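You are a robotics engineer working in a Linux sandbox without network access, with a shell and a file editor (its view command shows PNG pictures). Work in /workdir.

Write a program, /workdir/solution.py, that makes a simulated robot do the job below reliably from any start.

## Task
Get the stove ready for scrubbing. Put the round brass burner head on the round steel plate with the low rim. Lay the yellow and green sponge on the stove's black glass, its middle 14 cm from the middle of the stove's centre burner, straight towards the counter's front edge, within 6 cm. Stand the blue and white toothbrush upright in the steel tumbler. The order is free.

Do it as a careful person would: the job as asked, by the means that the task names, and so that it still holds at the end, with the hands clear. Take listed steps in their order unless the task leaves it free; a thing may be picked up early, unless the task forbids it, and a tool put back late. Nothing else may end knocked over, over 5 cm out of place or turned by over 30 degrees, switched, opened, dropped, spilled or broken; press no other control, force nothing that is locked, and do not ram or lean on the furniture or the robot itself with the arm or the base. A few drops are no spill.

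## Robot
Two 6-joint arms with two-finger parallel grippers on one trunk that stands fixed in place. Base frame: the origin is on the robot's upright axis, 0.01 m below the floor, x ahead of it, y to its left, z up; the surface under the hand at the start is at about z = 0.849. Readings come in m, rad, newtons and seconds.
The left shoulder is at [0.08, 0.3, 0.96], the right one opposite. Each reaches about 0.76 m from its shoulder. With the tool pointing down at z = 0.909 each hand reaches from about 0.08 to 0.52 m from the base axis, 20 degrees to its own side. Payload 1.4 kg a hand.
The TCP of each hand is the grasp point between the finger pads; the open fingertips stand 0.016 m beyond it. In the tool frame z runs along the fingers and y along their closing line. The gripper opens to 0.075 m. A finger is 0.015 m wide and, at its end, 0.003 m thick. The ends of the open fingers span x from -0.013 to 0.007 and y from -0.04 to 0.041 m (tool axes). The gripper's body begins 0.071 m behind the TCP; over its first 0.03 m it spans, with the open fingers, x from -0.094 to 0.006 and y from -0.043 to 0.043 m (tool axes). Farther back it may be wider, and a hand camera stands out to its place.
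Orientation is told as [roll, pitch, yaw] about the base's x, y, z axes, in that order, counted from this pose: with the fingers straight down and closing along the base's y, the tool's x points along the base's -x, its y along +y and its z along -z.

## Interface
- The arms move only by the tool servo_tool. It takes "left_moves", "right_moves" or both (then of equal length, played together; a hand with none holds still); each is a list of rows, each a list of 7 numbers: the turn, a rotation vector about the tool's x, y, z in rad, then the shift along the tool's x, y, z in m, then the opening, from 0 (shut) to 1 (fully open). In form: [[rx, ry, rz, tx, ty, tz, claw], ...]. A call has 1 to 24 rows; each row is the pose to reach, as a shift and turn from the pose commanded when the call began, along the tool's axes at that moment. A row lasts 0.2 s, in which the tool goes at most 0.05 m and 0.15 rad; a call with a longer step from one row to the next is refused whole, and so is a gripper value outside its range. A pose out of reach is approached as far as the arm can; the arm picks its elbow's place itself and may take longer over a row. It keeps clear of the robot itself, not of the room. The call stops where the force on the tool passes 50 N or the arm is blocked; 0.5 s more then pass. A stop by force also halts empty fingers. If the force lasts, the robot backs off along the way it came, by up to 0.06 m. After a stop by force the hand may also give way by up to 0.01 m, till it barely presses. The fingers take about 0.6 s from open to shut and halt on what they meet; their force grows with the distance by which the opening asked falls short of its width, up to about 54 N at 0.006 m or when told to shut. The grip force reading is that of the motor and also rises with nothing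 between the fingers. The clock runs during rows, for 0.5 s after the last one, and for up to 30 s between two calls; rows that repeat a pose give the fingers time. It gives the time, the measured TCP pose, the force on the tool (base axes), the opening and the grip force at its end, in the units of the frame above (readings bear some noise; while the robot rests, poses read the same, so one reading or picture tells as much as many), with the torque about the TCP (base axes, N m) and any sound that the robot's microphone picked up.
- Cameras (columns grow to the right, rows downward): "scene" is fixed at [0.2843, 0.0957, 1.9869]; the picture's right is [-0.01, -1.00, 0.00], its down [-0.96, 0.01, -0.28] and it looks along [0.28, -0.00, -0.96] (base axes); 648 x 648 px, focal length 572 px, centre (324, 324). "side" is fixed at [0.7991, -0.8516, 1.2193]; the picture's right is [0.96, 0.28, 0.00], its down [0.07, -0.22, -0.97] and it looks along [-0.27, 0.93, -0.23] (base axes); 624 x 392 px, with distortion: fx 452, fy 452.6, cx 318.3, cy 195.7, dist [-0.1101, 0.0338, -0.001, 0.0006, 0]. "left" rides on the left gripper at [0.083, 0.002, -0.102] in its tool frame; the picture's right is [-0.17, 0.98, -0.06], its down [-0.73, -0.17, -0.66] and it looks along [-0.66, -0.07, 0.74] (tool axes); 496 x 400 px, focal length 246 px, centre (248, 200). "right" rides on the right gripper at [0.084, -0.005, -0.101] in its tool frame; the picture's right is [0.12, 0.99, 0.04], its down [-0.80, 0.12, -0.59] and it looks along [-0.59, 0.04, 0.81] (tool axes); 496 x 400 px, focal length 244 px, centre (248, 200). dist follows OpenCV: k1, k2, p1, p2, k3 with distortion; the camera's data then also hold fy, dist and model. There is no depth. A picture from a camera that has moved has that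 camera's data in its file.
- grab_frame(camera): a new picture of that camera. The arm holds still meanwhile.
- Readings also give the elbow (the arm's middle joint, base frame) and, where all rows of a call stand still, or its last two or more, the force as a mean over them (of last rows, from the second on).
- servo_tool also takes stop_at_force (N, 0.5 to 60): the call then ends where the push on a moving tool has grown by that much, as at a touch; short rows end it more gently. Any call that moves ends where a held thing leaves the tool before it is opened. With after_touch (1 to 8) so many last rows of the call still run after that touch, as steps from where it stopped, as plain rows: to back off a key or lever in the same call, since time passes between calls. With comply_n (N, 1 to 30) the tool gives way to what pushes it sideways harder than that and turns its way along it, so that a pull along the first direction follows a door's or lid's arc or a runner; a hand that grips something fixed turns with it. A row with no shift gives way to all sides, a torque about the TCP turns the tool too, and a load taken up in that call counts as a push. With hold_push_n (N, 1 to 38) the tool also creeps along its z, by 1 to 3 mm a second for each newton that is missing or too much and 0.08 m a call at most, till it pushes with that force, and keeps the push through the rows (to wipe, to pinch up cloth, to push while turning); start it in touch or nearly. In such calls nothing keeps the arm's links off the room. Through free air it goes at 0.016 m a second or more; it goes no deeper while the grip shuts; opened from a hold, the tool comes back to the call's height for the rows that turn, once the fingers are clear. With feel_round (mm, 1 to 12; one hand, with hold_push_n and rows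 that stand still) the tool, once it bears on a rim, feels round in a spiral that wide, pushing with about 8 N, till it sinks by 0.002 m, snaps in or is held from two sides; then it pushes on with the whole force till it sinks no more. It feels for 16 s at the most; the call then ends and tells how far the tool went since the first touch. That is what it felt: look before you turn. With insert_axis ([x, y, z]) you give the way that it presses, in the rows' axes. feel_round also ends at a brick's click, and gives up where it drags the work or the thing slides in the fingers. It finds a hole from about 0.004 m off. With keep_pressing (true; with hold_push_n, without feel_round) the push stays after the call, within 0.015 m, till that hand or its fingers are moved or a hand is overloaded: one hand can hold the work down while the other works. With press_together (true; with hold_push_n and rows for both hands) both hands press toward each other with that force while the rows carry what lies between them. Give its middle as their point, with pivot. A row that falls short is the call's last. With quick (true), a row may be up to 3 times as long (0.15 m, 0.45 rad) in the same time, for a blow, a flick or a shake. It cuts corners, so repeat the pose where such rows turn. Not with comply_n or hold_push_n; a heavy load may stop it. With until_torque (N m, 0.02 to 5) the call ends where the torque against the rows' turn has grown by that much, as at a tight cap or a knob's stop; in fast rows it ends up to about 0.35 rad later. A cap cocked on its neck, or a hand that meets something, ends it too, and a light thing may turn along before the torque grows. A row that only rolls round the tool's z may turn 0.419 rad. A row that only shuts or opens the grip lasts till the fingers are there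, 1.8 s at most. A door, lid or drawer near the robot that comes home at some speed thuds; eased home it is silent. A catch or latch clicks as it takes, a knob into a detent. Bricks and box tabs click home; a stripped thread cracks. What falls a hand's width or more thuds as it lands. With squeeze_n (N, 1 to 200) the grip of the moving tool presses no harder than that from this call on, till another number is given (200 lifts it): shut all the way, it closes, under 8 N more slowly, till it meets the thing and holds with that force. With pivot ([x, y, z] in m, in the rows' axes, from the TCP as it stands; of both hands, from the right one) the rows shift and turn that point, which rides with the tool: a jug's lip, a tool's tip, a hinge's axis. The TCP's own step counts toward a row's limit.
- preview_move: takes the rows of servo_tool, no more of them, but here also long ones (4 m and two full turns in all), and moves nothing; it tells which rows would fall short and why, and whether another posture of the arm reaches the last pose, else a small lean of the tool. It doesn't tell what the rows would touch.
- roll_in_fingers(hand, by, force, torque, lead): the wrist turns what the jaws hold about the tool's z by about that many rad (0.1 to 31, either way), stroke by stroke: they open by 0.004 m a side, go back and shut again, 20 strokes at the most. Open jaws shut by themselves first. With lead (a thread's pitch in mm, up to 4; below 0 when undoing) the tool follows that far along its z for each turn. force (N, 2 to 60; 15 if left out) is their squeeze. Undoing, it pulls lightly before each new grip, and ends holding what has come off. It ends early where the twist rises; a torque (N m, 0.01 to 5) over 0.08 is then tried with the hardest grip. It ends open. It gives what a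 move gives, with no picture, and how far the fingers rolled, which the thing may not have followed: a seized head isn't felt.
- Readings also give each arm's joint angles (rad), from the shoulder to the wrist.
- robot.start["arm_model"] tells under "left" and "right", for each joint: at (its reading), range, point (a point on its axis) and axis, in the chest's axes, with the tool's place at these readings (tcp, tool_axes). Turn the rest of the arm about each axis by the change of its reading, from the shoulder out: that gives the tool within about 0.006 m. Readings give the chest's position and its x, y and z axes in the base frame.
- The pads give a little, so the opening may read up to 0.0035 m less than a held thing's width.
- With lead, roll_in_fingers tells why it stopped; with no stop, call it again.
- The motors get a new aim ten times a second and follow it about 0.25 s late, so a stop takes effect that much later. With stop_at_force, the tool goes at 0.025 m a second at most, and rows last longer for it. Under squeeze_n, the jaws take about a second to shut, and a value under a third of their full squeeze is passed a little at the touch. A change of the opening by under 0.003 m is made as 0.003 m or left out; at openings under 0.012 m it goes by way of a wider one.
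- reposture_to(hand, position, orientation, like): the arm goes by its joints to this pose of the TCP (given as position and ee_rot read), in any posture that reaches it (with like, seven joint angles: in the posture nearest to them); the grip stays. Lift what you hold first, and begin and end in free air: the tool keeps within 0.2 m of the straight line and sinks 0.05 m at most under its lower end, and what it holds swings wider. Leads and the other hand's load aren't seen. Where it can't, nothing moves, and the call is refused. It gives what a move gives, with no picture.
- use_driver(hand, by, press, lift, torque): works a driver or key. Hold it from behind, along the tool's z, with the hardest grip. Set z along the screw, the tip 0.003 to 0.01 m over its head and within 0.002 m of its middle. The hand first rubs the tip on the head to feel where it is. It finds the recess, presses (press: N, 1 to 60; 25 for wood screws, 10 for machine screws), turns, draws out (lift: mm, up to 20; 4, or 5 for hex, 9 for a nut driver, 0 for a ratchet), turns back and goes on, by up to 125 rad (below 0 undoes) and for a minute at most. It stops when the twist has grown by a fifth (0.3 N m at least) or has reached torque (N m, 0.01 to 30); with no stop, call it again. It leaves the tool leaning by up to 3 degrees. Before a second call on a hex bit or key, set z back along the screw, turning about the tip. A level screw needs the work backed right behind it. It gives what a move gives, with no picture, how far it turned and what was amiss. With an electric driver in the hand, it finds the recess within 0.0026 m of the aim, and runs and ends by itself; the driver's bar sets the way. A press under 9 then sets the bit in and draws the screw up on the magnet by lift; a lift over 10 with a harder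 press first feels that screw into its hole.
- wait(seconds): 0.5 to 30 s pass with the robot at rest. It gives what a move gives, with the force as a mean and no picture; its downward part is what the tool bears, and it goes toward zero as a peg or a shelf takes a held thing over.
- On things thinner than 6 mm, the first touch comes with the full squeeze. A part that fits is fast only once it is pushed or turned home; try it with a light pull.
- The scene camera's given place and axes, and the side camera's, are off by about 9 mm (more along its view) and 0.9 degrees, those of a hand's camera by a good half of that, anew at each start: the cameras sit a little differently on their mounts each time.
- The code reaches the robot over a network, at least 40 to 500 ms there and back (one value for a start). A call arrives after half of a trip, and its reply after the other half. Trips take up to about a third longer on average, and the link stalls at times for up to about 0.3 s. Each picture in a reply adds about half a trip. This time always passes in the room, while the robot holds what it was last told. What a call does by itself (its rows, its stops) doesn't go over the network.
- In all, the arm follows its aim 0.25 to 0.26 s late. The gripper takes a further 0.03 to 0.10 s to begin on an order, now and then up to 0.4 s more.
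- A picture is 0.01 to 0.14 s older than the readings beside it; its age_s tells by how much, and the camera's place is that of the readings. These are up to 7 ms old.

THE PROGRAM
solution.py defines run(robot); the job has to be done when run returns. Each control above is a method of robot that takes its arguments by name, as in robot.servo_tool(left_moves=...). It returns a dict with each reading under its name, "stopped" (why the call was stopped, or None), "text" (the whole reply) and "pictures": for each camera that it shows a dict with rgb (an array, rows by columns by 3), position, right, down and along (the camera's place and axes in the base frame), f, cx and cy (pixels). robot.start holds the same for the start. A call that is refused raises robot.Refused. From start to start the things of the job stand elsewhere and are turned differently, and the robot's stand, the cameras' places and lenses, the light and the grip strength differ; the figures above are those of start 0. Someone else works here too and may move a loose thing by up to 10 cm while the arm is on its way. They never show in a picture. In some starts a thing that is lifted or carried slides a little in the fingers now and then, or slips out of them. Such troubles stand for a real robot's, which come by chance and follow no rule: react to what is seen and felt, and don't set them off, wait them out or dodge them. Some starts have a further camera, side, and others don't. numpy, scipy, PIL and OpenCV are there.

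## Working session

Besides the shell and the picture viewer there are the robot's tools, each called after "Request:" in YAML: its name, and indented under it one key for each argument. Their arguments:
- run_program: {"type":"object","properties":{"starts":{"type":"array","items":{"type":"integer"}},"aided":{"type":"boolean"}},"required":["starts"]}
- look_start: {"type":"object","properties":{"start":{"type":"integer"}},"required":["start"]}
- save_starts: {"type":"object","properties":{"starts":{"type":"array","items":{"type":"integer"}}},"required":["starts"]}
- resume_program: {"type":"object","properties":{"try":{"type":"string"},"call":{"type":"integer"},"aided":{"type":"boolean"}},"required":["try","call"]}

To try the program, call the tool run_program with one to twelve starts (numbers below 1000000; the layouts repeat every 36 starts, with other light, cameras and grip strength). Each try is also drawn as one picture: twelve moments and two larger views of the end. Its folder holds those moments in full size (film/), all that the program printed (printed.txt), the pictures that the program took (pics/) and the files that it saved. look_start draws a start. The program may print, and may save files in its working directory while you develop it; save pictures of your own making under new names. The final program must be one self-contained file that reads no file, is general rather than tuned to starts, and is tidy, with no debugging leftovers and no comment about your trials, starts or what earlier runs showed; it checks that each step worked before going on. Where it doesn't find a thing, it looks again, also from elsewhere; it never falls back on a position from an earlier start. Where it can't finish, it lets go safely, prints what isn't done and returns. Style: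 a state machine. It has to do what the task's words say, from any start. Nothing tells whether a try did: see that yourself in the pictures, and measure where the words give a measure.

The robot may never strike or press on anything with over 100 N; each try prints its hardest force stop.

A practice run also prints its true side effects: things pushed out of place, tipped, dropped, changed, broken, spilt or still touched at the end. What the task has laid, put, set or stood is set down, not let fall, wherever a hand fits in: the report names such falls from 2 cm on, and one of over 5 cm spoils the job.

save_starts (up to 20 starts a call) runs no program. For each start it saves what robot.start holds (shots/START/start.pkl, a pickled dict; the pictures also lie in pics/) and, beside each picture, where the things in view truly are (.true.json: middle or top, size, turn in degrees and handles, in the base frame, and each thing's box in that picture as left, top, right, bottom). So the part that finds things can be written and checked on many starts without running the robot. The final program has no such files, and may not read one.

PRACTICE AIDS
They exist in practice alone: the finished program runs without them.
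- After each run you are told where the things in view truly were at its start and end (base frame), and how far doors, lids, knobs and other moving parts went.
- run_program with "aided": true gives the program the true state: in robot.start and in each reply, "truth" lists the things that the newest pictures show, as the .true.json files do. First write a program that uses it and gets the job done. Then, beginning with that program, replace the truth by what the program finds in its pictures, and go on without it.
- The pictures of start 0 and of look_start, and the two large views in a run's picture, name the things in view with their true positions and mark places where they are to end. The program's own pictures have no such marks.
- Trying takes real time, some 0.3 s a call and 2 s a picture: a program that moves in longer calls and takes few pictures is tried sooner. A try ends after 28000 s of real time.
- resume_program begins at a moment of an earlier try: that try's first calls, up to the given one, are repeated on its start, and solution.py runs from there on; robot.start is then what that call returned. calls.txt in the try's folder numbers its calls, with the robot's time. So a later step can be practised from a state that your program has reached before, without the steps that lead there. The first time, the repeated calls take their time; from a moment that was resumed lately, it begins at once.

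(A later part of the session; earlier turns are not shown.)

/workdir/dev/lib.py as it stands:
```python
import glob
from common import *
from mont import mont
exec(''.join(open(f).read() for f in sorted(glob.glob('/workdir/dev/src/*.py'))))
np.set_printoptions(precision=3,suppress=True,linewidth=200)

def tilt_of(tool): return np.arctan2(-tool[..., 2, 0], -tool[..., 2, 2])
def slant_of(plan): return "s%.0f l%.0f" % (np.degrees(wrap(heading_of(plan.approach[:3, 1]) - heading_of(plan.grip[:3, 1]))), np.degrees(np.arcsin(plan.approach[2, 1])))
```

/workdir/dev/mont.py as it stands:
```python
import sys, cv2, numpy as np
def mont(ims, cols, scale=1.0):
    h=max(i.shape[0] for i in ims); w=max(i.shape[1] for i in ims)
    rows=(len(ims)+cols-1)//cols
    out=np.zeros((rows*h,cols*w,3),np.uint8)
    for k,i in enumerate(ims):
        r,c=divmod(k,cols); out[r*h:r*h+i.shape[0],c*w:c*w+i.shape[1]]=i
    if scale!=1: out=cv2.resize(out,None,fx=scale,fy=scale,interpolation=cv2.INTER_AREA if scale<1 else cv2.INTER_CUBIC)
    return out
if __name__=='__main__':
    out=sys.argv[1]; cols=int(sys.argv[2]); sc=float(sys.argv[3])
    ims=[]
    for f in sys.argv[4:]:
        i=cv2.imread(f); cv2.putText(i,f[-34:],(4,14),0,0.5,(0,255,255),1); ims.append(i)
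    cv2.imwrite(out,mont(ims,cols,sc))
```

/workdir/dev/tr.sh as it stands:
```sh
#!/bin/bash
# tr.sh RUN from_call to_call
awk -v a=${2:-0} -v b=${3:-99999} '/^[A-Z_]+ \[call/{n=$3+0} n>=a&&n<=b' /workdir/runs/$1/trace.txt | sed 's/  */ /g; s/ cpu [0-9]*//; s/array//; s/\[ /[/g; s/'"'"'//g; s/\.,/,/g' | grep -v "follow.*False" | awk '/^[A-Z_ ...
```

```bash
cd /workdir/dev; cat t2.sh; wc -l ../runs/034_start126/trace.txt; cut -c1-170 ../runs/034_start126/trace.txt | head -90
```

```text
#!/bin/bash
# terse trace
W=${W:-140} ./tr.sh $1 $2 $3 | grep -v "^RECOV" | sed 's/settle [0-9]* miss [^;]*;//g; s/misfit//g; s/scale [0-9.]*//g; s/z: [^;]*//; s/found plate[^|]*|//; s/plan burner head/plan/; s/, q, ([^)]*)//; s/, stop, None//; s/!call[^;]*;//; s/  */ /g' | cut -c1-${C:-150}
295 ../runs/034_start126/trace.txt
RAISE_HANDS [call 2 t 186 cpu 1]
MAP_ROOM [call 6 t 190 cpu 1]
SURVEY [call 7 t 190 cpu 3]
   found plate [ 5.1 -1.6] tumbler [ 9.7 -2.1] | burner err [ 4.4  0.8 -6. ] tilt 180/0 | sponge err [ 4.5 -1.  -5.5] | toothb err [11.  -3.5 -5.5] yaw -1
CHOOSE [call 8 t 190 cpu 8]
   plan burner head ('cost 2.32', 'right', 'tilt 39', 'x -0.005', 'q', array([15., 62., 45., 36., 12., 15.]), 'skew -17 lean 0', 'stop', None)
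   matches 21 of 7 pictures
   calib right [-0.   0.2 -0.   1.4  1.4 -1.1] mount [ 4.4  4.  10. ] counter 0.8427 [0.846, 0.96] ties 39 stove [-12.5  -7.1] goal [738.1  34.1 942.7] edge 6.4
SURVEY [call 26 t 223 cpu 14]
   found plate [-6.5 -4.9] tumbler [-7.3 -1.2] | burner err [-12.4  -3.6  -3.3] tilt 180/0 | sponge err [-4.8 -5.7 -2.8] | toothb err [-7.8 -0.9 -2.8] yaw -1
CHOOSE [call 28 t 229 cpu 19]
   plan burner head ('cost 2.57', 'right', 'tilt 36', 'x -0.004', 'q', array([15., 57., 53., 36., 11., 16.]), 'skew -17 lean 0', 'stop', None)
APPROACH [call 28 t 229 cpu 20]
   aim True misfit 0.46 scale 1.002 err [-2.  -3.3  2.2] tilt 180/0
   follow 0.125 False ['0.70', '0.25']
   follow 0.037 False ['0.86', '0.29']
CHOOSE [call 32 t 240 cpu 20]
   plan burner head ('cost 2.27', 'right', 'tilt 42', 'x -0.005', 'q', array([13., 52., 64., 22., -0., -0.]), 'skew 0 lean 0', 'stop', None)
APPROACH [call 32 t 240 cpu 21]
   aim True misfit 0.50 scale 1.000 err [-1.9 -4.3  2.4] tilt 180/0
   follow 0.125 False ['0.71']
   follow 0.037 False ['0.87', '0.27']
ALIGN [call 36 t 245 cpu 22]
   settle 0 miss [ 0.7 -0.6  3.4]
   aim True misfit 0.46 scale 0.999 err [24.3 -1.8 -3.7] tilt 180/0
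CHOOSE [call 39 t 250 cpu 23]
   plan burner head None
DRAG [call 39 t 250 cpu 23]
Setback: the burner head is out of reach
RECOVER [call 39 t 250 cpu 24]
SURVEY [call 40 t 253 cpu 24]
   found plate [-6.5 -4.9] tumbler [-7.3 -1.2] | burner err [-12.4  -3.6  -3.3] tilt 180/0 | sponge err [-4.7 -5.8 -2.8] | toothb err [-7.8 -0.9 -2.8] yaw -1
CHOOSE [call 42 t 258 cpu 30]
   plan burner head ('cost 2.57', 'right', 'tilt 36', 'x -0.004', 'q', array([15., 57., 53., 36., 11., 16.]), 'skew -17 lean 0', 'stop', None)
APPROACH [call 42 t 258 cpu 30]
   aim True misfit 0.42 scale 1.001 err [-1.8 -3.5  0.8] tilt 180/0
   follow 0.125 False ['0.70']
   follow 0.037 False ['0.87', '0.29']
CHOOSE [call 46 t 270 cpu 31]
   plan burner head ('cost 2.51', 'right', 'tilt 42', 'x -0.005', 'q', array([13., 52., 64., 22.,  0.,  0.]), 'skew 0 lean 0', 'stop', None)
APPROACH [call 46 t 270 cpu 32]
   aim True misfit 0.43 scale 1.000 err [-0.9 -6.   1.8] tilt 180/0
   follow 0.125 False ['0.71']
   follow 0.037 False ['0.87', '0.29']
ALIGN [call 50 t 274 cpu 33]
   settle 0 miss [0.4 0.1 0.3]
   aim True misfit 0.51 scale 0.998 err [39.  -0.2 -6.5] tilt 180/0
CHOOSE [call 53 t 280 cpu 34]
   plan burner head None
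DRAG [call 53 t 280 cpu 34]
Setback: the burner head is out of reach
RECOVER [call 53 t 280 cpu 34]
SURVEY [call 54 t 283 cpu 34]
   found plate [-6.5 -4.9] tumbler [-7.3 -1.2] | burner err [-12.4  -3.6  -3.3] tilt 180/0 | sponge err [-4.7 -5.7 -2.8] | toothb err [-7.8 -0.9 -2.8] yaw -1
CHOOSE [call 56 t 288 cpu 40]
   plan sponge ('cost 1.69', 'left', 'tilt 45', 'x 0.028', 'q', array([-33.,  13., 127.,  -5.,   5.,   5.]), 'skew 0 lean 0', 'stop', None)
   matches 21 of 7 pictures
   calib left [-0.  -0.4  0.3  0.9 -1.7  0.6] mount [-3.9  2.8 -4.3] counter 0.8418 [0.846, 0.96] ties 126 stove [-1.6  0.1] goal [749.2  40.4 941.8] edge 6.9
SURVEY [call 74 t 320 cpu 49]
   found plate [ 0.7 -1.5] tumbler [ 3.7 -1.8] | burner err [-2.1 -1.1 -4.2] tilt 180/0 | sponge err [ 2.  -2.6 -3.7] | toothb err [ 4.5 -1.5 -3.7] yaw -1
CHOOSE [call 76 t 328 cpu 54]
   plan sponge ('cost 1.72', 'left', 'tilt 48', 'x 0.028', 'q', array([-32.,  11., 131., -10.,   5.,   5.]), 'skew 0 lean 0', 'stop', None)
APPROACH [call 76 t 328 cpu 56]
   aim True misfit 0.23 scale 1.031 err [-1.2  1.4  3. ]
   follow 0.125 False ['0.90', '0.20']
   follow 0.037 False ['0.87', '0.29']
ALIGN [call 80 t 341 cpu 56]
   settle 0 miss [-1.8  0.4 -1.4]
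   aim True misfit 0.21 scale 1.010 err [-0.6  4.4  0.8]
   settle 1 miss [-0.1  0.9 -0.6]
   aim True misfit 0.22 scale 1.011 err [-0.5  5.1  1. ]
GRASP [call 85 t 347 cpu 57]
   touch -1.6 miss [-0.7  0.5 -1.6] z: 899.0/1 895.6/2 891.5/2 888.6/1 884.6/2 880.5/1 875.6/2 871.7/0
   shut 1 0.0500 3.9
TRANSPORT [call 95 t 361 cpu 57]
   target [704.   51.5 969.4] tilt 64 q [-24.  56.  46.  14. -13.  -6.] room 0.025
   follow 0.125 False ['0.90', '0.21']
   follow 0.037 False ['0.87', '0.29']
SET_DOWN [call 97 t 366 cpu 59]
   settle 0 miss [-1.4  0.2 -0.2]
   touch 1.3 miss [ 2.4  0.8 -2.8] z: 997.7/2 985.4/2 982.4/1 976.0/0 974.3/0 972.4/0 973.0/2 972.7/-0
SURVEY [call 107 t 379 cpu 59]
   found plate [ 0.7 -1.5] tumbler [ 3.7 -1.8] | burner err [-2.1 -1.1 -4.2] tilt 180/0 | sponge DONE err [ 0.3  1.9 -3.7] | toothb err [ 4.5 -1.5 -3.7] yaw -1
CHOOSE [call 110 t 387 cpu 64]
   plan toothbrush ('cost 3.68', 'right', 'tilt 20', 'x 0.019', 'q', array([-26.,  48.,  65.,  50.,  -9., -25.]), 'skew 0 lean 0', 'stop', array([ 473.3, -396.3,  858.9])
   calib right [-0.   0.2 -0.   1.4  1.4 -1.1] mount [ 4.4  4.  10. ] counter 0.8427 [0.846, 0.96] ties 126 stove [-10.5  -7.1] goal [740.1  34.1 942.7] edge 6.4
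SURVEY [call 111 t 387 cpu 66]
   found plate [-6.5 -4.9] tumbler [-7.3 -1.2] | burner err [-12.4  -3.6  -3.3] tilt 180/0 | sponge DONE err [-9.2 -4.2 -2.8] | toothb err [-7.8 -0.9 -2.8] yaw -1
CHOOSE [call 112 t 387 cpu 71]
   plan toothbrush ('cost 3.57', 'right', 'tilt 20', 'x 0.019', 'q', array([-27.,  45.,  70.,  48.,  -9., -25.]), 'skew 0 lean 0', 'stop', array([ 504.6, -545.6,  859.8])
```

View /workdir/runs/034_start126/film.png

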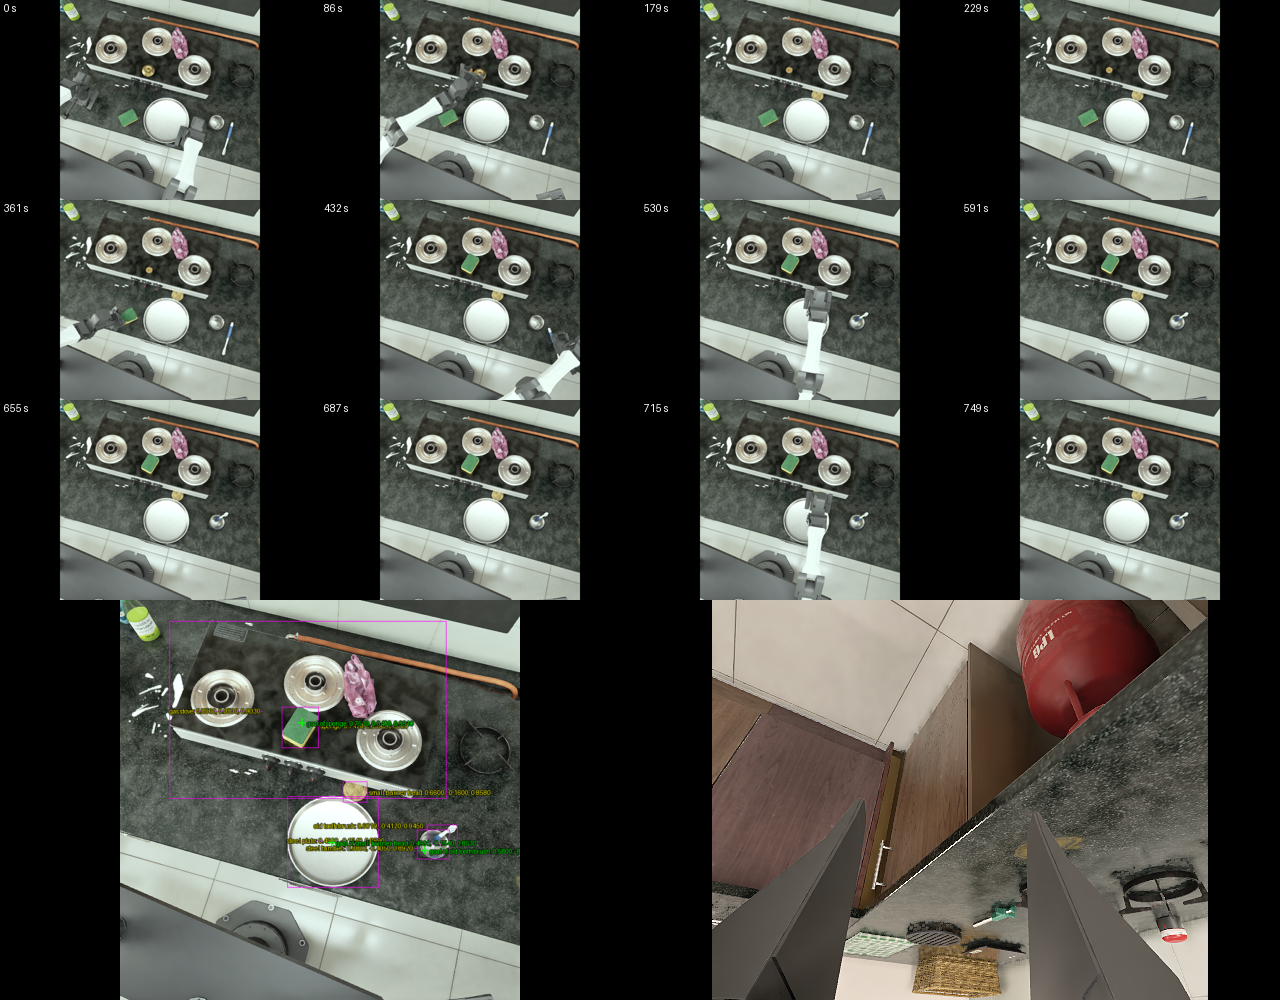

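```bash
cd /workdir/dev; cat show.py; python3 show.py 034_start126 list | head -40; sed -n 1,215p src/40_things.py
```

```text
"""show.py run sel out [cols scale]: montage of logged pictures with believed model (magenta) and true centre (cyan). sel: comma list of call numbers or state/thing filter"""
from lib import *
import pickle,sys
from mont import mont
N={"burner head": "small burner head", "sponge": "sponge", "toothbrush": "old toothbrush"}
C={"burner head":BurnerHead,"sponge":Sponge,"toothbrush":Toothbrush}
def load_log(run):
    import glob
    return pickle.load(open(sorted(glob.glob(f'/workdir/runs/{run}/log.pkl'))[-1],'rb'))
def pic(e):
    rgb=cv2.imdecode(e['png'],1)
    p=Picture(dict(rgb=rgb,f=e['f'],cx=e['c'][0],cy=e['c'][1]),e['pose'])
    p.hidden=np.unpackbits(e['hidden'])[:p.grey.size].reshape(p.grey.shape); p.raw=rgb
    return p
def draw(e,marks=True):
    p=pic(e); im=p.raw.copy()
    if marks:
        cs,_=cv2.findContours(p.hidden,cv2.RETR_LIST,cv2.CHAIN_APPROX_NONE); cv2.drawContours(im,cs,-1,(255,128,0),1)
        if e['thing'] and e['cam']!='scene':
            pose=e['believed'] if e['grip'] is None else e['tool']@inverse(e['grip'])
            if pose is not None:
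                cv2.polylines(im,[cv2.convexHull(p.project(carry(pose,C[e['thing']].model)).astype(np.int32))],True,(255,0,255),1)
    cv2.putText(im,'%d %s'%(e['n'],e['state']),(4,16),0,.55,(255,255,0),1)
    return im
if __name__=='__main__':
    L=load_log(sys.argv[1]); sel=sys.argv[2].split(',')
    if sel==['list']:
        print([(e['n'],e['state'][:5],e['cam'][0]) for e in L]); sys.exit()
    es=[e for e in L if str(e['n']) in sel]
    m=mont([draw(e,len(sys.argv)<6)[...,::-1] for e in es],int(sys.argv[3]) if len(sys.argv)>3 else 3,float(sys.argv[4]) if len(sys.argv)>4 else 1)
    cv2.imwrite('/workdir/dev/m1.png',m)
[(7, 'map_r', 's'), (8, 'surve', 's'), (9, 'choos', 's'), (12, 'choos', 'r'), (14, 'choos', 'r'), (16, 'choos', 'r'), (18, 'choos', 'r'), (20, 'choos', 'r'), (22, 'choos', 'r'), (24, 'choos', 'r'), (26, 'choos', 'r'), (28, 'surve', 's'), (31, 'appro', 'r'), (32, 'appro', 's'), (35, 'appro', 'r'), (36, 'appro', 's'), (39, 'align', 'r'), (42, 'surve', 's'), (45, 'appro', 'r'), (46, 'appro', 's'), (49, 'appro', 'r'), (50, 'appro', 's'), (53, 'align', 'r'), (56, 'surve', 's'), (57, 'choos', 's'), (60, 'choos', 'l'), (62, 'choos', 'l'), (64, 'choos', 'l'), (66, 'choos', 'l'), (68, 'choos', 'l'), (70, 'choos', 'l'), (72, 'choos', 'l'), (74, 'choos', 'l'), (76, 'surve', 's'), (79, 'appro', 'l'), (80, 'appro', 's'), (83, 'align', 'l'), (85, 'align', 'l'), (97, 'trans', 's'), (110, 'surve', 's'), (111, 'choos', 's'), (112, 'surve', 's'), (115, 'appro', 'r'), (117, 'appro', 'r'), (118, 'appro', 's'), (121, 'align', 'r'), (123, 'align', 'r'), (125, 'align', 'r'), (136, 'trans', 's'), (144, 'surve', 's'), (147, 'appro', 'r'), (149, 'appro', 'r'), (150, 'appro', 's'), (153, 'align', 'r'), (168, 'trans', 'r'), (169, 'trans', 's'), (185, 'set_d', 'r'), (189, 'surve',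 's'), (192, 'appro', 'r'), (193, 'appro', 's'), (196, 'appro', 'r'), (197, 'appro', 's'), (200, 'align', 'r'), (204, 'surve', 's'), (207, 'appro', 'r'), (208, 'appro', 's'), (211, 'appro', 'r'), (212, 'appro', 's'), (215, 'align', 'r'), (218, 'appro', 'r'), (219, 'appro', 's'), (222, 'align', 'r'), (226, 'surve', 's'), (229, 'appro', 'r'), (230, 'appro', 's'), (233, 'appro', 'r'), (234, 'appro', 's'), (237, 'align', 'r'), (241, 'surve', 's'), (244, 'appro', 'r'), (245, 'appro', 's'), (248, 'appro', 'r'), (249, 'appro', 's'), (252, 'align', 'r'), (256, 'surve', 's'), (259, 'appro', 'r'), (260, 'appro', 's'), (263, 'appro', 'r'), (264, 'appro', 's'), (267, 'align', 'r'), (271, 'surve', 's'), (274, 'appro', 'r'), (275, 'appro', 's'), (278, 'appro', 'r'), (279, 'appro', 's'), (282, 'align', 'r'), (285, 'appro', 'r'), (286, 'appro', 's'), (289, 'align', 'r'), (293, 'surve', 's'), (296, 'appro', 'r'), (297, 'appro', 's')]


# The things to move. A thing's pose is that of the middle of its underside; a grip is a pose of the tool in its axes.

class Vessel:
    """A round steel vessel on the counter. Its place is the middle of its foot."""

    def __init__(self, kitchen, radius, rim, floor, least_score):
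        self.kitchen, self.radius, self.rim, self.floor, self.least_score = kitchen, radius, rim, floor, least_score
        self.place = self.place_from_above = None
        self.sighted = self.found = False
        self.empty_places = []

    def spot(self, picture, near=None, cell=0.002):
        """Its place in this picture, anywhere on the counter or near a point, or None. Where it was, less will do."""
        reach = 0.85 if near is None else self.radius + 0.14
        view = TopView(picture, self.kitchen.counter + self.rim, near, reach, cell)
        allowed = self.kitchen.beside_stove(view.points) & (near is None or apart(view.points, near) < 0.125)
        found, brass = [(self.least_score, None)], colour_mask(view.rgb, "brass", 0.3)
        for score, middle in bright_discs(view, self.radius, allowed)[:8]:
            stained = brass[apart(view.points, middle) < self.radius].mean() > 0.5
            on_plate = self is not self.kitchen.plate and self.kitchen.plate.seen() and self.kitchen.plate.holds(middle)
            expected = self.place is not None and apart(middle, self.place) < 0.015
            refuted = sum(apart(middle, each) < 0.02 for each in self.empty_places)
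            if not (stained or on_plate):
                found.append((score + (-0.08 * refuted if refuted else 0.15 * expected), middle - UP * self.rim))
        return max(found, key=lambda each: each[0])[1]

    def find(self, picture):
        """A vessel that is not found still counts as an obstacle where it was."""
        place = self.spot(picture)
        self.found, self.sighted = place is not None, False
        if self.found:
            self.place = self.place_from_above = place

    def seen(self):
        return self.found

    def sight(self, picture):
        """Refines the place from a picture taken close by; tells whether the vessel is in it."""
        place = self.spot(picture, self.place, 0.0012)
        self.sighted = place is not None
        self.place = place if self.sighted else self.place
        return self.sighted

    def follow(self, scene):
        """Tells whether the scene picture shows that the vessel has been moved, and takes its new place."""
        place = None if self.place is None else self.spot(scene, self.place_from_above)
        moved = place is not None and apart(place, self.place_from_above) > 0.003 + 0.14 * self.radius
        if moved:
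            self.place, self.place_from_above, self.sighted = place, place, False
        return moved

    def holds(self, point, margin=0.0):
        return self.place is not None and apart(point, self.place) < self.radius - margin


class Thing:
    relayable = True
    shiny_disc = False
    vessel = None
    across, tips_above, weight = 0.002, 0.0, 0.0
    rise = lift = 0.04
    hard_cost, press = np.inf, 2.5

    def __init__(self, kitchen):
        self.kitchen, self.pose, self.last_place = kitchen, None, None
        self.empty_places, self.failed_plans = [], []
        self.tumbled = False

    def mask(self, rgb):
        return colour_mask(rgb, self.colour)

    def rough_masks(self, view):
        """(doubt, mask) for the ways in which the thing can look from afar."""
        return [(0.0, colour_mask(view.rgb, self.colour))]

    def best_patch(self, picture):
        """Seeks the thing in the whole picture, on the counter and on the stove; returns a misfit and a pose."""
        kitchen, found, camera = self.kitchen, [(np.inf, None)], origin(picture.pose)
        for floor, allowed in ((0.0, kitchen.beside_stove), (GLASS, kitchen.on_stove)):
            view = TopView(picture, kitchen.counter + floor + self.patch_height)
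            for doubt, mask in self.rough_masks(view):
                for misfit, pose in rate_patches(view, mask, self.patch_size, self.shiny_disc):
                    place = origin(pose)
                    if allowed(place) and apart(place, camera) < 2 * (camera - place)[2]:
                        expected = self.last_place is not None and apart(place, self.last_place) < 0.05
                        refuted = sum(apart(place, each) < 0.02 for each in self.empty_places)
                        found.append((misfit + doubt - 0.2 * expected + 0.2 * refuted, kitchen.resting(pose)))
        return min(found, key=lambda each: each[0])

    def spot(self, picture):
        misfit, pose = self.best_patch(picture)
        return pose if misfit < 0.5 else None

    def find(self, picture):
        self.pose = self.spot(picture)

    def seen(self):
        return self.pose is not None

    def credit(self, picture):
        """By how much this picture may change x, y, z, heading, size, roll and pitch; the trust in its outline."""
        return [0.06, 0.06, 0.004, 0.6, 0.02, 0.001, 0.001], (1.0, 1.0)

    def aim(self, picture):
        """Refines the pose from a picture taken close by; tells whether the thing is in it."""
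        for behind, swing in itertools.product((0.0, 0.15), self.swings):
            def placed(p):
                turned = shift(UP * self.grip_height) @ motion([p[5], p[6], swing + p[3]], np.zeros(3))
                return shift(p[:3]) @ self.pose @ turned @ shift(-UP * self.grip_height) @ np.diag([1 + p[4]] * 3 + [1])

            self.kitchen.hide_neighbours(picture, self, behind)
            pose, misfit = fit_outline(picture, self.mask(picture.rgb), self.model, placed, *self.credit(picture))
            if misfit < 2.5:
                place = origin(pose) + (pose[:3, 2] - self.pose[:3, 2]) * self.grip_height
                self.pose = self.settled(standing(place, heading_of(pose[:3, 0])))
                return True
        return False

    def settled(self, pose):
        """How the thing lies whose place and heading are those of this level pose."""
        return pose

    def propped(self):
        return False

    def facing(self, arm):
        return self.pose

    def opening(self, approach):
        """How wide the fingers must stand to straddle the thing."""
        along, across = np.abs(approach[..., 0, 1]), np.abs(approach[..., 1, 1])
        return np.minimum((self.claw + 0.015 * along) / across, FULL_OPENING)

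    def grip(self, x, heading, tilt, skew=0.0, lean=0.0):
        """The tool with its pads on either side of the point x of the thing's long axis.

        The open fingers may stand skewed or leaned sideways: the thing turns square to them as they shut.
        """
        turned = turn(2, heading + skew) @ turn(0, lean) @ pointing(0.0, tilt)
        across, closing, along = (turned[..., :3, k] for k in range(3))
        sunk = np.maximum(-0.006 * across[..., 2], 0.009 * across[..., 2])
        tips = sunk + np.maximum(self.tips_above, np.abs(closing[..., 2]) * (self.opening(turned) / 2 + 0.002))
        depth = np.clip((self.grip_height - tips) / -along[..., 2], 0.003, 0.012)
        place = np.stack(np.broadcast_arrays(x, 0.0, tips), -1) + along * [1, 1, 0] * depth[..., None]
        return shift(place) @ turned @ shift([0, 0, -FINGERTIPS[0, 2]])

    def laid(self, grip, spots, headings, pitches):
        """Poses of the tool, turned to the headings and pitched, that bring the thing down on the spots."""
        turned = turn(2, headings) @ turn(1, -pitches) @ turn(2, np.pi / 2 - heading_of(grip[:3, 1]))
        corners = carry(turned, self.hull)
        offset = corners.mean(-2) * [1, 1, 0] + UP * corners[..., 2].min(-1)[:, None]
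        return shift(spots - offset) @ turned @ grip


class BurnerHead(Thing):
    name, place = "burner head", "on the plate"
    colour, patch_size, patch_height = "brass", (0.069, 0.069), 0.012
    model = hull = np.vstack([circle(*ring) for ring in HEAD_PROFILE])
    balls = np.c_[circle(0.023, 0.012, 8), np.full(8, 0.012)]
    claw, squeeze, widths = FULL_OPENING, 45, (0.058, 0.073)
    relayable, shiny_disc, swings, across = False, True, [0.0], 0.0008
    rise, grip_height, weight = 0.03, 0.0105, 1.3
    hard_cost, press = 9.0, 5.0
    descent = Descent(early=0.009, beyond=0.012, firmness=0.008, push=0.006)

    def __init__(self, kitchen):
        super().__init__(kitchen)
        self.vessel = kitchen.plate

    def rough_masks(self, view):
        """Brass that wasn't there at first counts for more, so that a half hidden head is found after a fall."""
        masks = [colour_mask(view.rgb, "brass", saturation) for saturation in (0.22, 0.32, 0.13, 0.06)]
        in_glare = self.vessel.holds(view.points)
        off_sponge = masks[0] & ~grown(vivid_mask(view.rgb, "green", 0.35), 6 if view.from_afar else 20)
        if not view.from_afar:
            return [(0.0, off_sponge), (0.05, masks[2] & in_glare)]
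        ways = [(0.0, masks[0]), (0.1, masks[1]), (0.05, masks[2] & in_glare), (0.1, masks[3] & in_glare),
                (0.1, off_sponge), (0.1, core(masks[0], circle(0.023 / view.cell)[:, :2]))]
        if self.tumbled:
            at_first = colour_mask(self.kitchen.first_picture.sample(view.points)[0], "brass", 0.18)
            ways.append((-0.45, off_sponge & ~grown(at_first, 5)))
        return ways

    def credit(self, picture):
        if self.tumbled:
            return [0.06, 0.06, 0.01, 0.01, 0.015, 0.15, 0.15], (0.3, 1.0)
        return [0.06, 0.06, 0.01, 0.01, 0.015, 0.001, 0.001], (0.0, 1.0)

    def overturned(self, picture):
        """Whether this close view from above shows the head without its flame holes."""
        return self.aim(picture) and pitting(picture, carry(self.pose, self.model)) < 0.045

    def facing(self, arm):
        return standing(origin(self.pose), arm.heading_to(origin(self.pose)))

    def holds(self):
        """Fingers that lie flat slide on a little as they land, so they aim short."""
        short, heading, tilt = grid([0.0, 0.003], [0.0], np.radians(np.arange(0, 88, 3)))
        costs = (tilt - 0.35) ** 2 + np.select([short == 0, tilt > 1.1], [0.0, 0.8], np.inf)
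        return (-short - 0.003 * (tilt > 0.75), heading, tilt), costs

    def slants(self):
        skew, lean = grid(either_way(0.3, 0.7, 1.4), [0.0])
        return (skew, lean), 2 * np.abs(skew)

    def targets(self, arm, grip):
        plate = self.vessel.place
        offsets = np.vstack([np.zeros(3), circle(0.02, count=8), circle(0.04, count=8)])
        index, heading, pitch = grid(range(len(offsets)), np.arange(-1.2, 1.3, 0.3), np.radians(range(-32, 25, 4)))
        poses = self.laid(grip, plate + offsets[index] + UP * self.vessel.floor, arm.heading_to(plate) + heading, pitch)
        return poses, (pitch / 0.4) ** 2 + 0.5 * heading ** 2 + (length(offsets[index]) / 0.04) ** 2

    def on_plate(self):
```

```bash
cd /workdir/dev; python3 show.py 034_start126 31,35,39 3 0.9; cat src/50_kitchen.py
```

```text
# The kitchen, and planning in it

class Plan(NamedTuple):
    """The open fingers come down as in approach and then hold as in grip. A stopover is a pose of the tool, or None."""

    cost: float
    arm: Arm
    approach: np.ndarray
    grip: np.ndarray
    stopover: np.ndarray


class Kitchen:
    """What is known of the room: the counter's height and edge, the stove, the vessels and the things."""

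    def __init__(self, arms):
        self.arms = arms
        self.counter = COUNTER_HEIGHT
        self.stove = self.edge = self.first_picture = None
        self.plate = Vessel(self, radius=0.125, rim=0.026, floor=0.003, least_score=0.45)
        self.tumbler = Vessel(self, radius=0.037, rim=0.092, floor=0.004, least_score=0.57)
        self.vessels = self.plate, self.tumbler
        self.head, self.sponge, self.brush = self.things = BurnerHead(self), Sponge(self), Toothbrush(self)

    def from_stove(self, points):
        return box_distance(local(self.stove, points)[..., :2], [STOVE_FRONT, -STOVE_SIDE], [STOVE_BACK, STOVE_SIDE])

    def on_stove(self, points):
        return self.from_stove(points) < 0

    def beside_stove(self, points):
        inward, sideways, _ = np.moveaxis(local(self.edge, points), -1, 0)
        return (inward > -0.01) & (inward < 0.55) & (np.abs(sideways) < 0.9) & ~self.on_stove(points)

    def bare(self, points, margin=0.03):
        """Where there is only the counter's stone, with this much room round it."""
        bare = (local(self.edge, points)[..., 0] > margin) & (self.from_stove(points) > margin + 0.04)
        for vessel in self.vessels:
            bare &= np.logical_not(vessel.holds(points, -margin))
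        return bare

    def resting(self, pose):
        """The pose let down or raised on to the surface at its place."""
        place = origin(pose)
        floor = self.counter + GLASS * self.on_stove(place) + self.plate.floor * self.plate.holds(place)
        return shift(UP * (floor - place[2])) @ pose

    def way_up(self, arm, poses):
        """The way on which the tool leaves each pose; over the stove, at the end of the arm's reach, it slants back."""
        return UP - (origin(poses) - arm.kinematics.base) * [0.4, 0.4, 0] * self.on_stove(origin(poses))[..., None]

    def raised(self, arm, poses, height):
        return shift(self.way_up(arm, poses) * height) @ poses

    def sponge_goal(self):
        return origin(self.stove) - self.edge[:3, 0] * SPONGE_DISTANCE + UP * GLASS

    def distances(self, points, without):
        """From each point to the surfaces that things lie on, and to everything else but one thing."""
        stove = local(self.stove, points)
        surfaces = np.minimum(box_distance(local(self.edge, points), [-0.02, -3, -1], [3, 3, 0]),
                              box_distance(stove, [STOVE_FRONT, -STOVE_SIDE, -1], [STOVE_BACK, STOVE_SIDE, GLASS]))
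        others = [box_distance(stove, [KNOB_FRONT, -0.09, 0.036], [0, 0.09, 0.083]),
                  box_distance(stove, [-0.05, -STOVE_SIDE, -1], [1, STOVE_SIDE, GLASS + 0.045]),
                  box_distance(points, [-0.08, -0.39, 0], [0.18, 0.39, 0.895]),
                  post_distance(points, np.array([-0.05, 0, 0]), 0.04, 3)]
        for burner in np.array([[-BURNER_SETBACK, side * BURNER_SPAN / 2, 0] for side in (-1, 1)]):
            others.append(post_distance(stove, burner, 0.045, GLASS + 0.02))
        plate, tumbler = self.vessels
        if plate.place is not None:
            surfaces = np.minimum(surfaces, post_distance(points, plate.place, plate.radius, plate.floor))
            over_rim = np.maximum(points[..., 2] - self.counter - plate.rim, 0)
            others.append(np.hypot(apart(points, plate.place) - plate.radius, over_rim) - 0.003)
        if tumbler.place is not None:
            others.append(post_distance(points, tumbler.place, tumbler.radius + 0.002, tumbler.rim))
            if self.brush.pose is None and without is not self.brush:
                others.append(post_distance(points, tumbler.place, 0.075, BRUSH_LENGTH))
        for thing in self.things:
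            if thing is not without and thing.pose is not None:
                middles, radii = thing.balls[:, :3], thing.balls[:, 3:]
                low, high = (middles - radii).min(0), (middles + radii).max(0)
                others.append(box_distance(local(thing.pose, points), low, high))
        return surfaces, np.min(others, 0)

    def clearance(self, arm, postures, opening, thing=None, grip=None, touching=False):
        """The least room round the arm in each posture.

        The thing doesn't count as an obstacle; with a grip it rides in the hand. Touching fingers may be on a surface.
        """
        middles, radii = arm.balls(postures, opening)
        shoulder, elbow, _, _, tool = arm.kinematics.chain(postures)
        hand = len(radii) - 5
        own = np.minimum(rod_distance(middles, shoulder, elbow), post_distance(middles, arm.kinematics.base, 0.01, 0.0))
        room = (own - 0.045 - radii)[..., :hand].min(-1)
        if grip is not None:
            middles = np.concatenate([middles, carry(tool @ inverse(grip), thing.balls[:, :3])], -2)
            radii = np.concatenate([radii, thing.balls[:, 3]])
        surfaces, others = self.distances(middles, thing)
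        surfaces[..., :2 * len(arm.FINGER)] += 0.03 * touching
        other = next(each for each in self.arms if each is not arm)
        *joints, _, other_tool = other.kinematics.chain(other.posture)
        joints += [origin(other_tool), origin(other_tool @ other.mount)]
        for a, b, radius in zip(joints, joints[1:], (0.05, 0.06, 0.1, 0.03)):
            others = np.minimum(others, rod_distance(middles, a, b) - radius)
        return np.minimum(room, (np.minimum(surfaces, others) - radii).min(-1))

    def strain(self, arm, poses, opening, thing=None, touching=False, wanted=0.025):
        """For each pose of the tool: 0 if easy, more near a joint's limit or an obstacle, infinite if impossible."""
        postures = arm.kinematics.posture(poses)
        margin = arm.leeway(poses)
        possible = margin.min(-1) > 0.06
        strain = np.full(possible.shape, np.inf)
        if possible.any():
            chosen = postures[possible], np.broadcast_to(opening, possible.shape)[possible]
            parts = zip(*(np.array_split(each, len(each) // 2000 + 1) for each in chosen))
            room = np.concatenate([self.clearance(arm, *part, thing, None, touching) for part in parts])
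            tight = np.where(room > wanted - 0.022, 4 * (np.maximum(wanted - room, 0) / 0.022) ** 2, np.inf)
            strain[possible] = tight + ((np.maximum(0.25 - margin[possible], 0) / 0.2) ** 2).sum(-1)
        return strain

    def visit_strain(self, arm, thing, poses, rise, opening=None):
        """The strain of coming down on each of the poses from this far above it."""
        opening = np.broadcast_to(thing.claw if opening is None else opening, poses.shape[:-2])
        strain = self.strain(arm, poses, opening, thing, True)
        possible = np.isfinite(strain)
        above = self.raised(arm, poses[possible], rise)
        strain[possible] += 0.5 * self.strain(arm, above, opening[possible], thing, True)
        return strain

    def best_target(self, arm, thing, grip):
        """(cost, pose of the tool) for setting the thing down in its place."""
        poses, costs = thing.targets(arm, grip)
        costs = costs + self.visit_strain(arm, thing, poses, thing.lift)
        return costs.min(), poses[costs.argmin()]

    def stopovers(self, thing):
        """Poses on the free counter, before the stove or near the thing, in which it could be laid to be taken anew."""
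        here = local(self.edge, origin(thing.pose))[1]
        along = np.arange(min(here - 0.02, -STOVE_SIDE - 0.34), max(here + 0.02, STOVE_SIDE), 0.04)
        inward, sideways, heading = grid([0.08, 0.12, 0.16, 0.2], along, np.arange(12) * np.pi / 6)
        poses = self.edge @ standing(np.c_[inward, sideways, 0 * inward], heading)
        points = carry(poses, thing.balls[:, :3])
        return poses[self.bare(points, 0.03).all(-1) & (self.distances(points, thing)[1].min(-1) > 0.04)]

    def pick_costs(self, arm, thing, approaches, grips):
        """The strain of each approach, counting the room that the thing needs to turn square to the fingers."""
        poses = thing.facing(arm) @ approaches
        room = self.distances(carry(poses @ inverse(grips)[:, None], thing.balls[:, :3]), thing)[1] - thing.balls[:, 3]
        lost = min(0.02, room[0, 0].min()) - room.min(-1)
        failures = sum(np.linalg.norm(approaches - plan.approach, axis=(-2, -1)) < 0.25
                       for plan in thing.failed_plans if plan.arm is arm)
        strain = self.visit_strain(arm, thing, poses, thing.rise, thing.opening(approaches))
        return strain + (np.maximum(lost, 0) / 0.008) ** 2 + 0.25 * failures ** 2

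    def plan(self, thing, favoured, favour):
        """The cheapest way to bring the thing to its place, or first to a stopover; None if there is none."""
        (holds, hold_costs), (slants, slant_costs) = thing.holds(), thing.slants()
        grips, slanted = thing.grip(*holds), thing.grip(*(each[:, None] for each in holds), *slants)
        picks, approaches, finals, plans = {}, {}, {}, []
        for arm in self.arms:
            costs = self.pick_costs(arm, thing, slanted, grips) + slant_costs
            picks[arm], approaches[arm] = hold_costs + costs.min(1), slanted[np.arange(len(grips)), costs.argmin(1)]
            finals[arm] = np.full(len(grips), np.inf)
            for hold in np.flatnonzero(thing.relayable | (picks[arm] < picks[arm].min() + 2)):
                finals[arm][hold] = self.best_target(arm, thing, grips[hold])[0]
            hold = np.argmin(picks[arm] + finals[arm])
            cost = np.inf if thing.propped() else picks[arm][hold] + finals[arm][hold]
            plans.append(Plan(cost, arm, approaches[arm][hold], grips[hold], None))
        least = min((final + hold_costs).min() for final in finals.values()) + STOPOVER_COST
        stopovers = self.stopovers(thing) if thing.relayable and min(plan.cost for plan in plans) > least else []

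        def visits(arm, costs):
            strain, useful = np.full((len(stopovers), len(grips)), np.inf), costs < costs.min() + 3
            strain[:, useful] = self.visit_strain(arm, thing, stopovers[:, None] @ grips[useful], thing.rise)
            return strain + costs

        if len(stopovers):
            onward = np.min([visits(arm, hold_costs + finals[arm]).min(1) for arm in self.arms], 0)
            onward += STOPOVER_COST + 3 * apart(origin(stopovers), origin(thing.pose))
            for arm in self.arms:
                costs = visits(arm, picks[arm]) + onward[:, None]
                stop, hold = np.unravel_index(costs.argmin(), costs.shape)
                plans.append(Plan(costs.min(), arm, approaches[arm][hold], grips[hold], stopovers[stop] @ grips[hold]))
        best = min(plans, key=lambda plan: plan.cost - favour * (plan.arm is favoured))
        return best if np.isfinite(best.cost) else None

    def turning_plan(self, arm):
        """A plan that turns the head well past its edge and lets it settle face up; None if there is none.

        Only at the stove's front, where the camera can hang down, does the hand have room to turn that far.
        """
        head, plans = self.head, []
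        grips = head.grip(0.0, *grid(np.arange(16) * np.pi / 8, np.radians(np.arange(-39, -14, 3))))
        picks = self.pick_costs(arm, head, grips[:, None], grips)[:, 0]
        inward, sideways, swing, pitch = grid([0.055, 0.07], [-0.14, -0.12, -0.09, 0.09, 0.12, 0.14],
                                              np.arange(-0.9, 1.0, 0.3), np.radians(np.arange(104, 125, 4)))
        spots = carry(self.stove, np.c_[STOVE_FRONT + inward, sideways, GLASS + 0 * inward])
        for index in np.flatnonzero(picks < picks.min() + 5):
            poses = head.laid(grips[index], spots, arm.heading_to(spots) + swing, pitch)
            costs = picks[index] + self.visit_strain(arm, head, poses, head.rise)
            costs += 20 * apart(spots, arm.kinematics.base) - 100 * inward + 50 * (pitch.max() - pitch) ** 2
            plans.append(Plan(costs.min(), arm, grips[index], grips[index], poses[costs.argmin()]))
        return min((plan for plan in plans if np.isfinite(plan.cost)), key=lambda plan: plan.cost, default=None)

    def drag_way(self, arm, thing):
        """A free way along its surface that brings the thing nearer: to the stove's front or on to open counter."""
        place = origin(thing.pose)
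        ways = np.vstack([circle(radius, count=24) for radius in (0.02, 0.035, 0.05, 0.065, 0.08, 0.1)])
        passed = carry(thing.pose, thing.balls[:, :3]) + np.multiply.outer([0.0, 0.35, 0.7, 1.0], ways)[:, :, None]
        room = (self.distances(passed, thing)[1] - thing.balls[:, 3]).min(-1)
        costs = apart(place + ways, arm.kinematics.base) + 0.3 * length(ways) - np.minimum(room[-1], 0.06)
        allowed = room.min(0) >= np.minimum(room[0] - 0.005, 0.006)
        if self.on_stove(place):
            costs -= self.from_stove(place + ways)
            allowed &= self.from_stove(place + ways) < -0.045
        else:
            costs += 0.2 * ~self.bare(place + ways, 0.04) - 2 * np.minimum(self.from_stove(place + ways), 0.08)
            allowed &= local(self.edge, place + ways)[:, 0] > 0.08
        if not allowed.any():
            raise Impasse(f"the {thing.name} has no free way")
        return ways[allowed][costs[allowed].argmin()]

    def fingertip_on(self, arm, thing, way):
        """The opening and the pose with which the lower fingertip rests on the thing and can go along the way."""
        points = carry(thing.pose, thing.model)
        top = np.r_[points[:, :2].mean(0), points[:, 2].max()]
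        heading = arm.heading_to(top)
        short, opening, swing, tilt, roll = grid([0.0, 0.008, 0.015], [0.0, 0.03, 0.06], either_way(0.25, 0.5),
                                                 np.arange(0.4, 1.41, 0.05), [-1.57, -1.2, 1.2, 1.57])
        tip = np.c_[0 * roll, -np.sign(roll) * (opening / 2 + 0.003), 0 * roll + FINGERTIPS[0, 2]]
        tool = pointing(heading + swing, tilt) @ turn(2, roll) @ shift(-tip)
        poses = shift(top - np.outer(short, level(heading))) @ tool
        costs = (short / 0.008) ** 3 + swing ** 2 + tilt ** 2 + 20 * np.abs(opening - 0.04)
        costs += sum(self.visit_strain(arm, thing, each, 0.02, opening) for each in (poses, shift(way) @ poses))
        if np.isinf(costs.min()):
            raise Impasse(f"the {thing.name} is out of reach")
        return opening[costs.argmin()], poses[costs.argmin()]

    def tipping_stroke(self, arm):
        """The first and last pose of the tool in a stroke across the top of the upended sponge."""
        middle, across = origin(self.sponge.pose @ shift(UP * SPONGE_HEIGHT / 2)), self.sponge.pose[:3, 2]
        sense, swing, tilt = grid([-1, 1], either_way(0.5, 1.0), np.arange(0, 1.6, 0.05))
        way, tool = np.outer(sense, across), pointing(arm.heading_to(middle) + swing, tilt) @ shift([0, 0, -0.01])
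        starts, ends = (shift(middle + UP * 0.022 + way * offset) @ tool for offset in (-0.048, 0.02))
        landing = middle + way * 0.046
        open_counter = carry(self.edge, local(self.edge, middle[None]) * [0, 1, 1] + [0.12, 0, 0])
        costs = 40 * apart(landing, self.sponge_goal() if self.on_stove(middle) else open_counter)
        costs += 5 * (self.distances(landing, self.sponge)[1] < 0.04) + swing ** 2 + tilt ** 2
        costs += self.strain(arm, self.raised(arm, starts, 0.04), 0.0) + self.strain(arm, starts, 0.0)
        costs += self.strain(arm, ends, 0.0, self.sponge)
        if np.isinf(costs.min()):
            raise Impasse("the sponge stands on its side, out of reach")
        return starts[costs.argmin()], ends[costs.argmin()]

    def viewpoint(self, arm, point, tool, distance):
        """A pose, turned much like this one of the tool, whose camera has the point before the fingers; or None."""
        swing, lean, nearer = grid(either_way(0.4), np.arange(-0.6, 1.0, 0.15), [0.0, 0.02, -0.03, -0.07, -0.12])
        turned = turn(2, swing) @ leaned(shift(-origin(tool)) @ tool, arm.heading_to(point), lean)
        poses = shift(point) @ turned @ shift(-origin(arm.mount) - np.outer(distance - nearer, [-0.35, 0.0, 0.94]))
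        costs = 0.5 * self.strain(arm, poses, arm.opening, wanted=0.04)
        costs += 3 * np.abs(swing) + 2 * np.abs(lean) + 12 * np.abs(nearer)
        costs += 100 * np.maximum(point[2] + 0.06 - (poses @ arm.mount)[:, 2, 3], 0)
        if self.tumbler.place is not None:
            sight = np.linspace(origin(poses @ arm.mount), np.broadcast_to(point, origin(poses).shape), 12)
            costs += 4 * (post_distance(sight, self.tumbler.place, self.tumbler.radius, self.tumbler.rim) < 0.01).any(0)
        return poses[costs.argmin()] if np.isfinite(costs.min()) else None

    def calibration_poses(self, arm):
        """Shifted, rolled and tilted views of the widest bare part of the counter in easy reach."""
        places = [[0.05, 0, 0.19], [0, 0.05, 0.16], [0, 0.02, 0.14], [0, 0, 0.11], [0, -0.02, 0.14], [0, -0.05, 0.16],
                  [-0.04, 0, 0.17]]
        views = shift(places) @ pointing([0, 0, -0.7, 0, 0.7, 0, 0], [0.5, 0.2, 0.1, 0.05, 0.1, 0.2, 0.15])
        field = np.stack(grid(np.linspace(-0.05, 0.15, 9), np.linspace(-0.15, 0.15, 9), [0.0]), -1)
        found = []
        for reach, swing in itertools.product((0.34, 0.38, 0.42, 0.45), np.arange(-0.9, 1.0, 0.15)):
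            heading = heading_of(self.edge[:3, 0]) + swing
            spot = standing([*(arm.kinematics.base + level(heading) * reach)[:2], self.counter], heading)
            poses = spot @ views[np.isfinite(self.strain(arm, spot @ views, FULL_OPENING, wanted=0.06))]
            score = self.bare(carry(spot, field)).mean() - 0.3 * apart(origin(spot), origin(self.stove))
            found.append((score + 0.15 * len(poses), poses))
        return max(found, key=lambda each: each[0])[1]

    def hide_neighbours(self, picture, thing, behind):
        """Marks the tumbler and the sponge where they stand before the thing, or no more than this far behind it.

        The stove is marked where the thing reaches under it.
        """
        tumbler, sponge, camera, bodies = self.tumbler, self.sponge, origin(picture.pose), []
        if tumbler.seen():
            bodies.append(tumbler.place + np.vstack([circle(tumbler.radius, height) for height in (0, tumbler.rim)]))
        if sponge.seen() and thing is not sponge:
            bodies.append(carry(sponge.pose, sponge.hull))
        if 0 <= self.from_stove(origin(thing.pose)) < 0.035:
            corners = grid([STOVE_FRONT, 0.0], [-STOVE_SIDE, STOVE_SIDE], [0.03, 0.05])
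            picture.hide(carry(self.stove, np.stack(corners, -1)))
        for body in bodies:
            if apart(body.mean(0), camera) < apart(carry(thing.pose, thing.model).mean(0), camera) + behind:
                picture.hide(body)

    def path(self, arm, goal, thing=None, grip=None):
        """Postures that lead to this pose with room to spare.

        A carried thing stays over the counter: the higher it is, the farther from the edge.
        """
        ends = np.array([arm.posture, arm.kinematics.posture(goal)])
        at_ends = self.clearance(arm, ends, arm.opening, thing, grip).min()

        def judge(starts, stops):
            postures = np.linspace(starts, stops, 25, axis=1)
            room = self.clearance(arm, postures, arm.opening, thing, grip)
            places = origin(arm.kinematics.pose(postures))
            way = length(np.diff(places, axis=1)).sum(1) + 0.08 * np.abs(stops - starts).max(1)
            risk = 100 * (np.maximum(0.045 - room, 0) / 0.045) ** 4
            if grip is not None:
                inward, _, height = np.moveaxis(local(self.edge, places), -1, 0)
                risk += 12 * np.maximum(1 - inward / np.minimum(0.03 + 0.8 * height, 0.16), 0)
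            possible = room.min(1) > min(0.012, at_ends - 0.002)
            return np.where(possible, 0.02 + way * (1 + risk.mean(1)), np.inf), room.min(1), risk.mean(1)

        _, room, risk = judge(ends[:1], ends[1:])
        if room[0] > min(0.035, at_ends - 0.001) and (risk[0] < 0.3 or np.abs(ends[0] - ends[1]).max() < 0.3):
            return ends[1:]
        nodes = np.vstack([ends, *self.detours(arm, ends, thing)])
        graph, pairs = np.zeros((len(nodes), len(nodes))), np.triu_indices(len(nodes), 1)
        graph[pairs] = judge(nodes[pairs[0]], nodes[pairs[1]])[0]
        costs, following = dijkstra(graph, directed=False, indices=1, return_predecessors=True)
        if np.isinf(costs[0]):
            raise Setback(f"the {arm.hand} arm has no clear way")
        route = [following[0]]
        while route[-1] != 1:
            route.append(following[route[-1]])
        return nodes[route]

    def detours(self, arm, ends, thing):
        """Yields free postures round the direct way between two postures."""
        for share in (0.0, 0.35, 0.65, 1.0):
            posture = ends[0] + (ends[1] - ends[0]) * share
            leaning = leaned(arm.kinematics.pose(posture), posture[0], np.arange(0, 0.9, 0.1))
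            offsets = [UP * up for up in (0.04, 0.09, 0.16, 0.24)]
            offsets += [level(posture[0]) * out + UP * up for out, up in ((-0.06, 0.02), (-0.12, 0.06), (0.07, 0.05))]
            if share == 0:
                offsets += [self.edge[:3, :3] @ [x, y, 0.02] for x in (0.04, 0.09) for y in either_way(0.05)]
            for offset in offsets:
                poses = shift(offset) @ leaning
                yield from arm.kinematics.posture(poses[np.isfinite(self.strain(arm, poses, arm.opening, thing))][:1])
```

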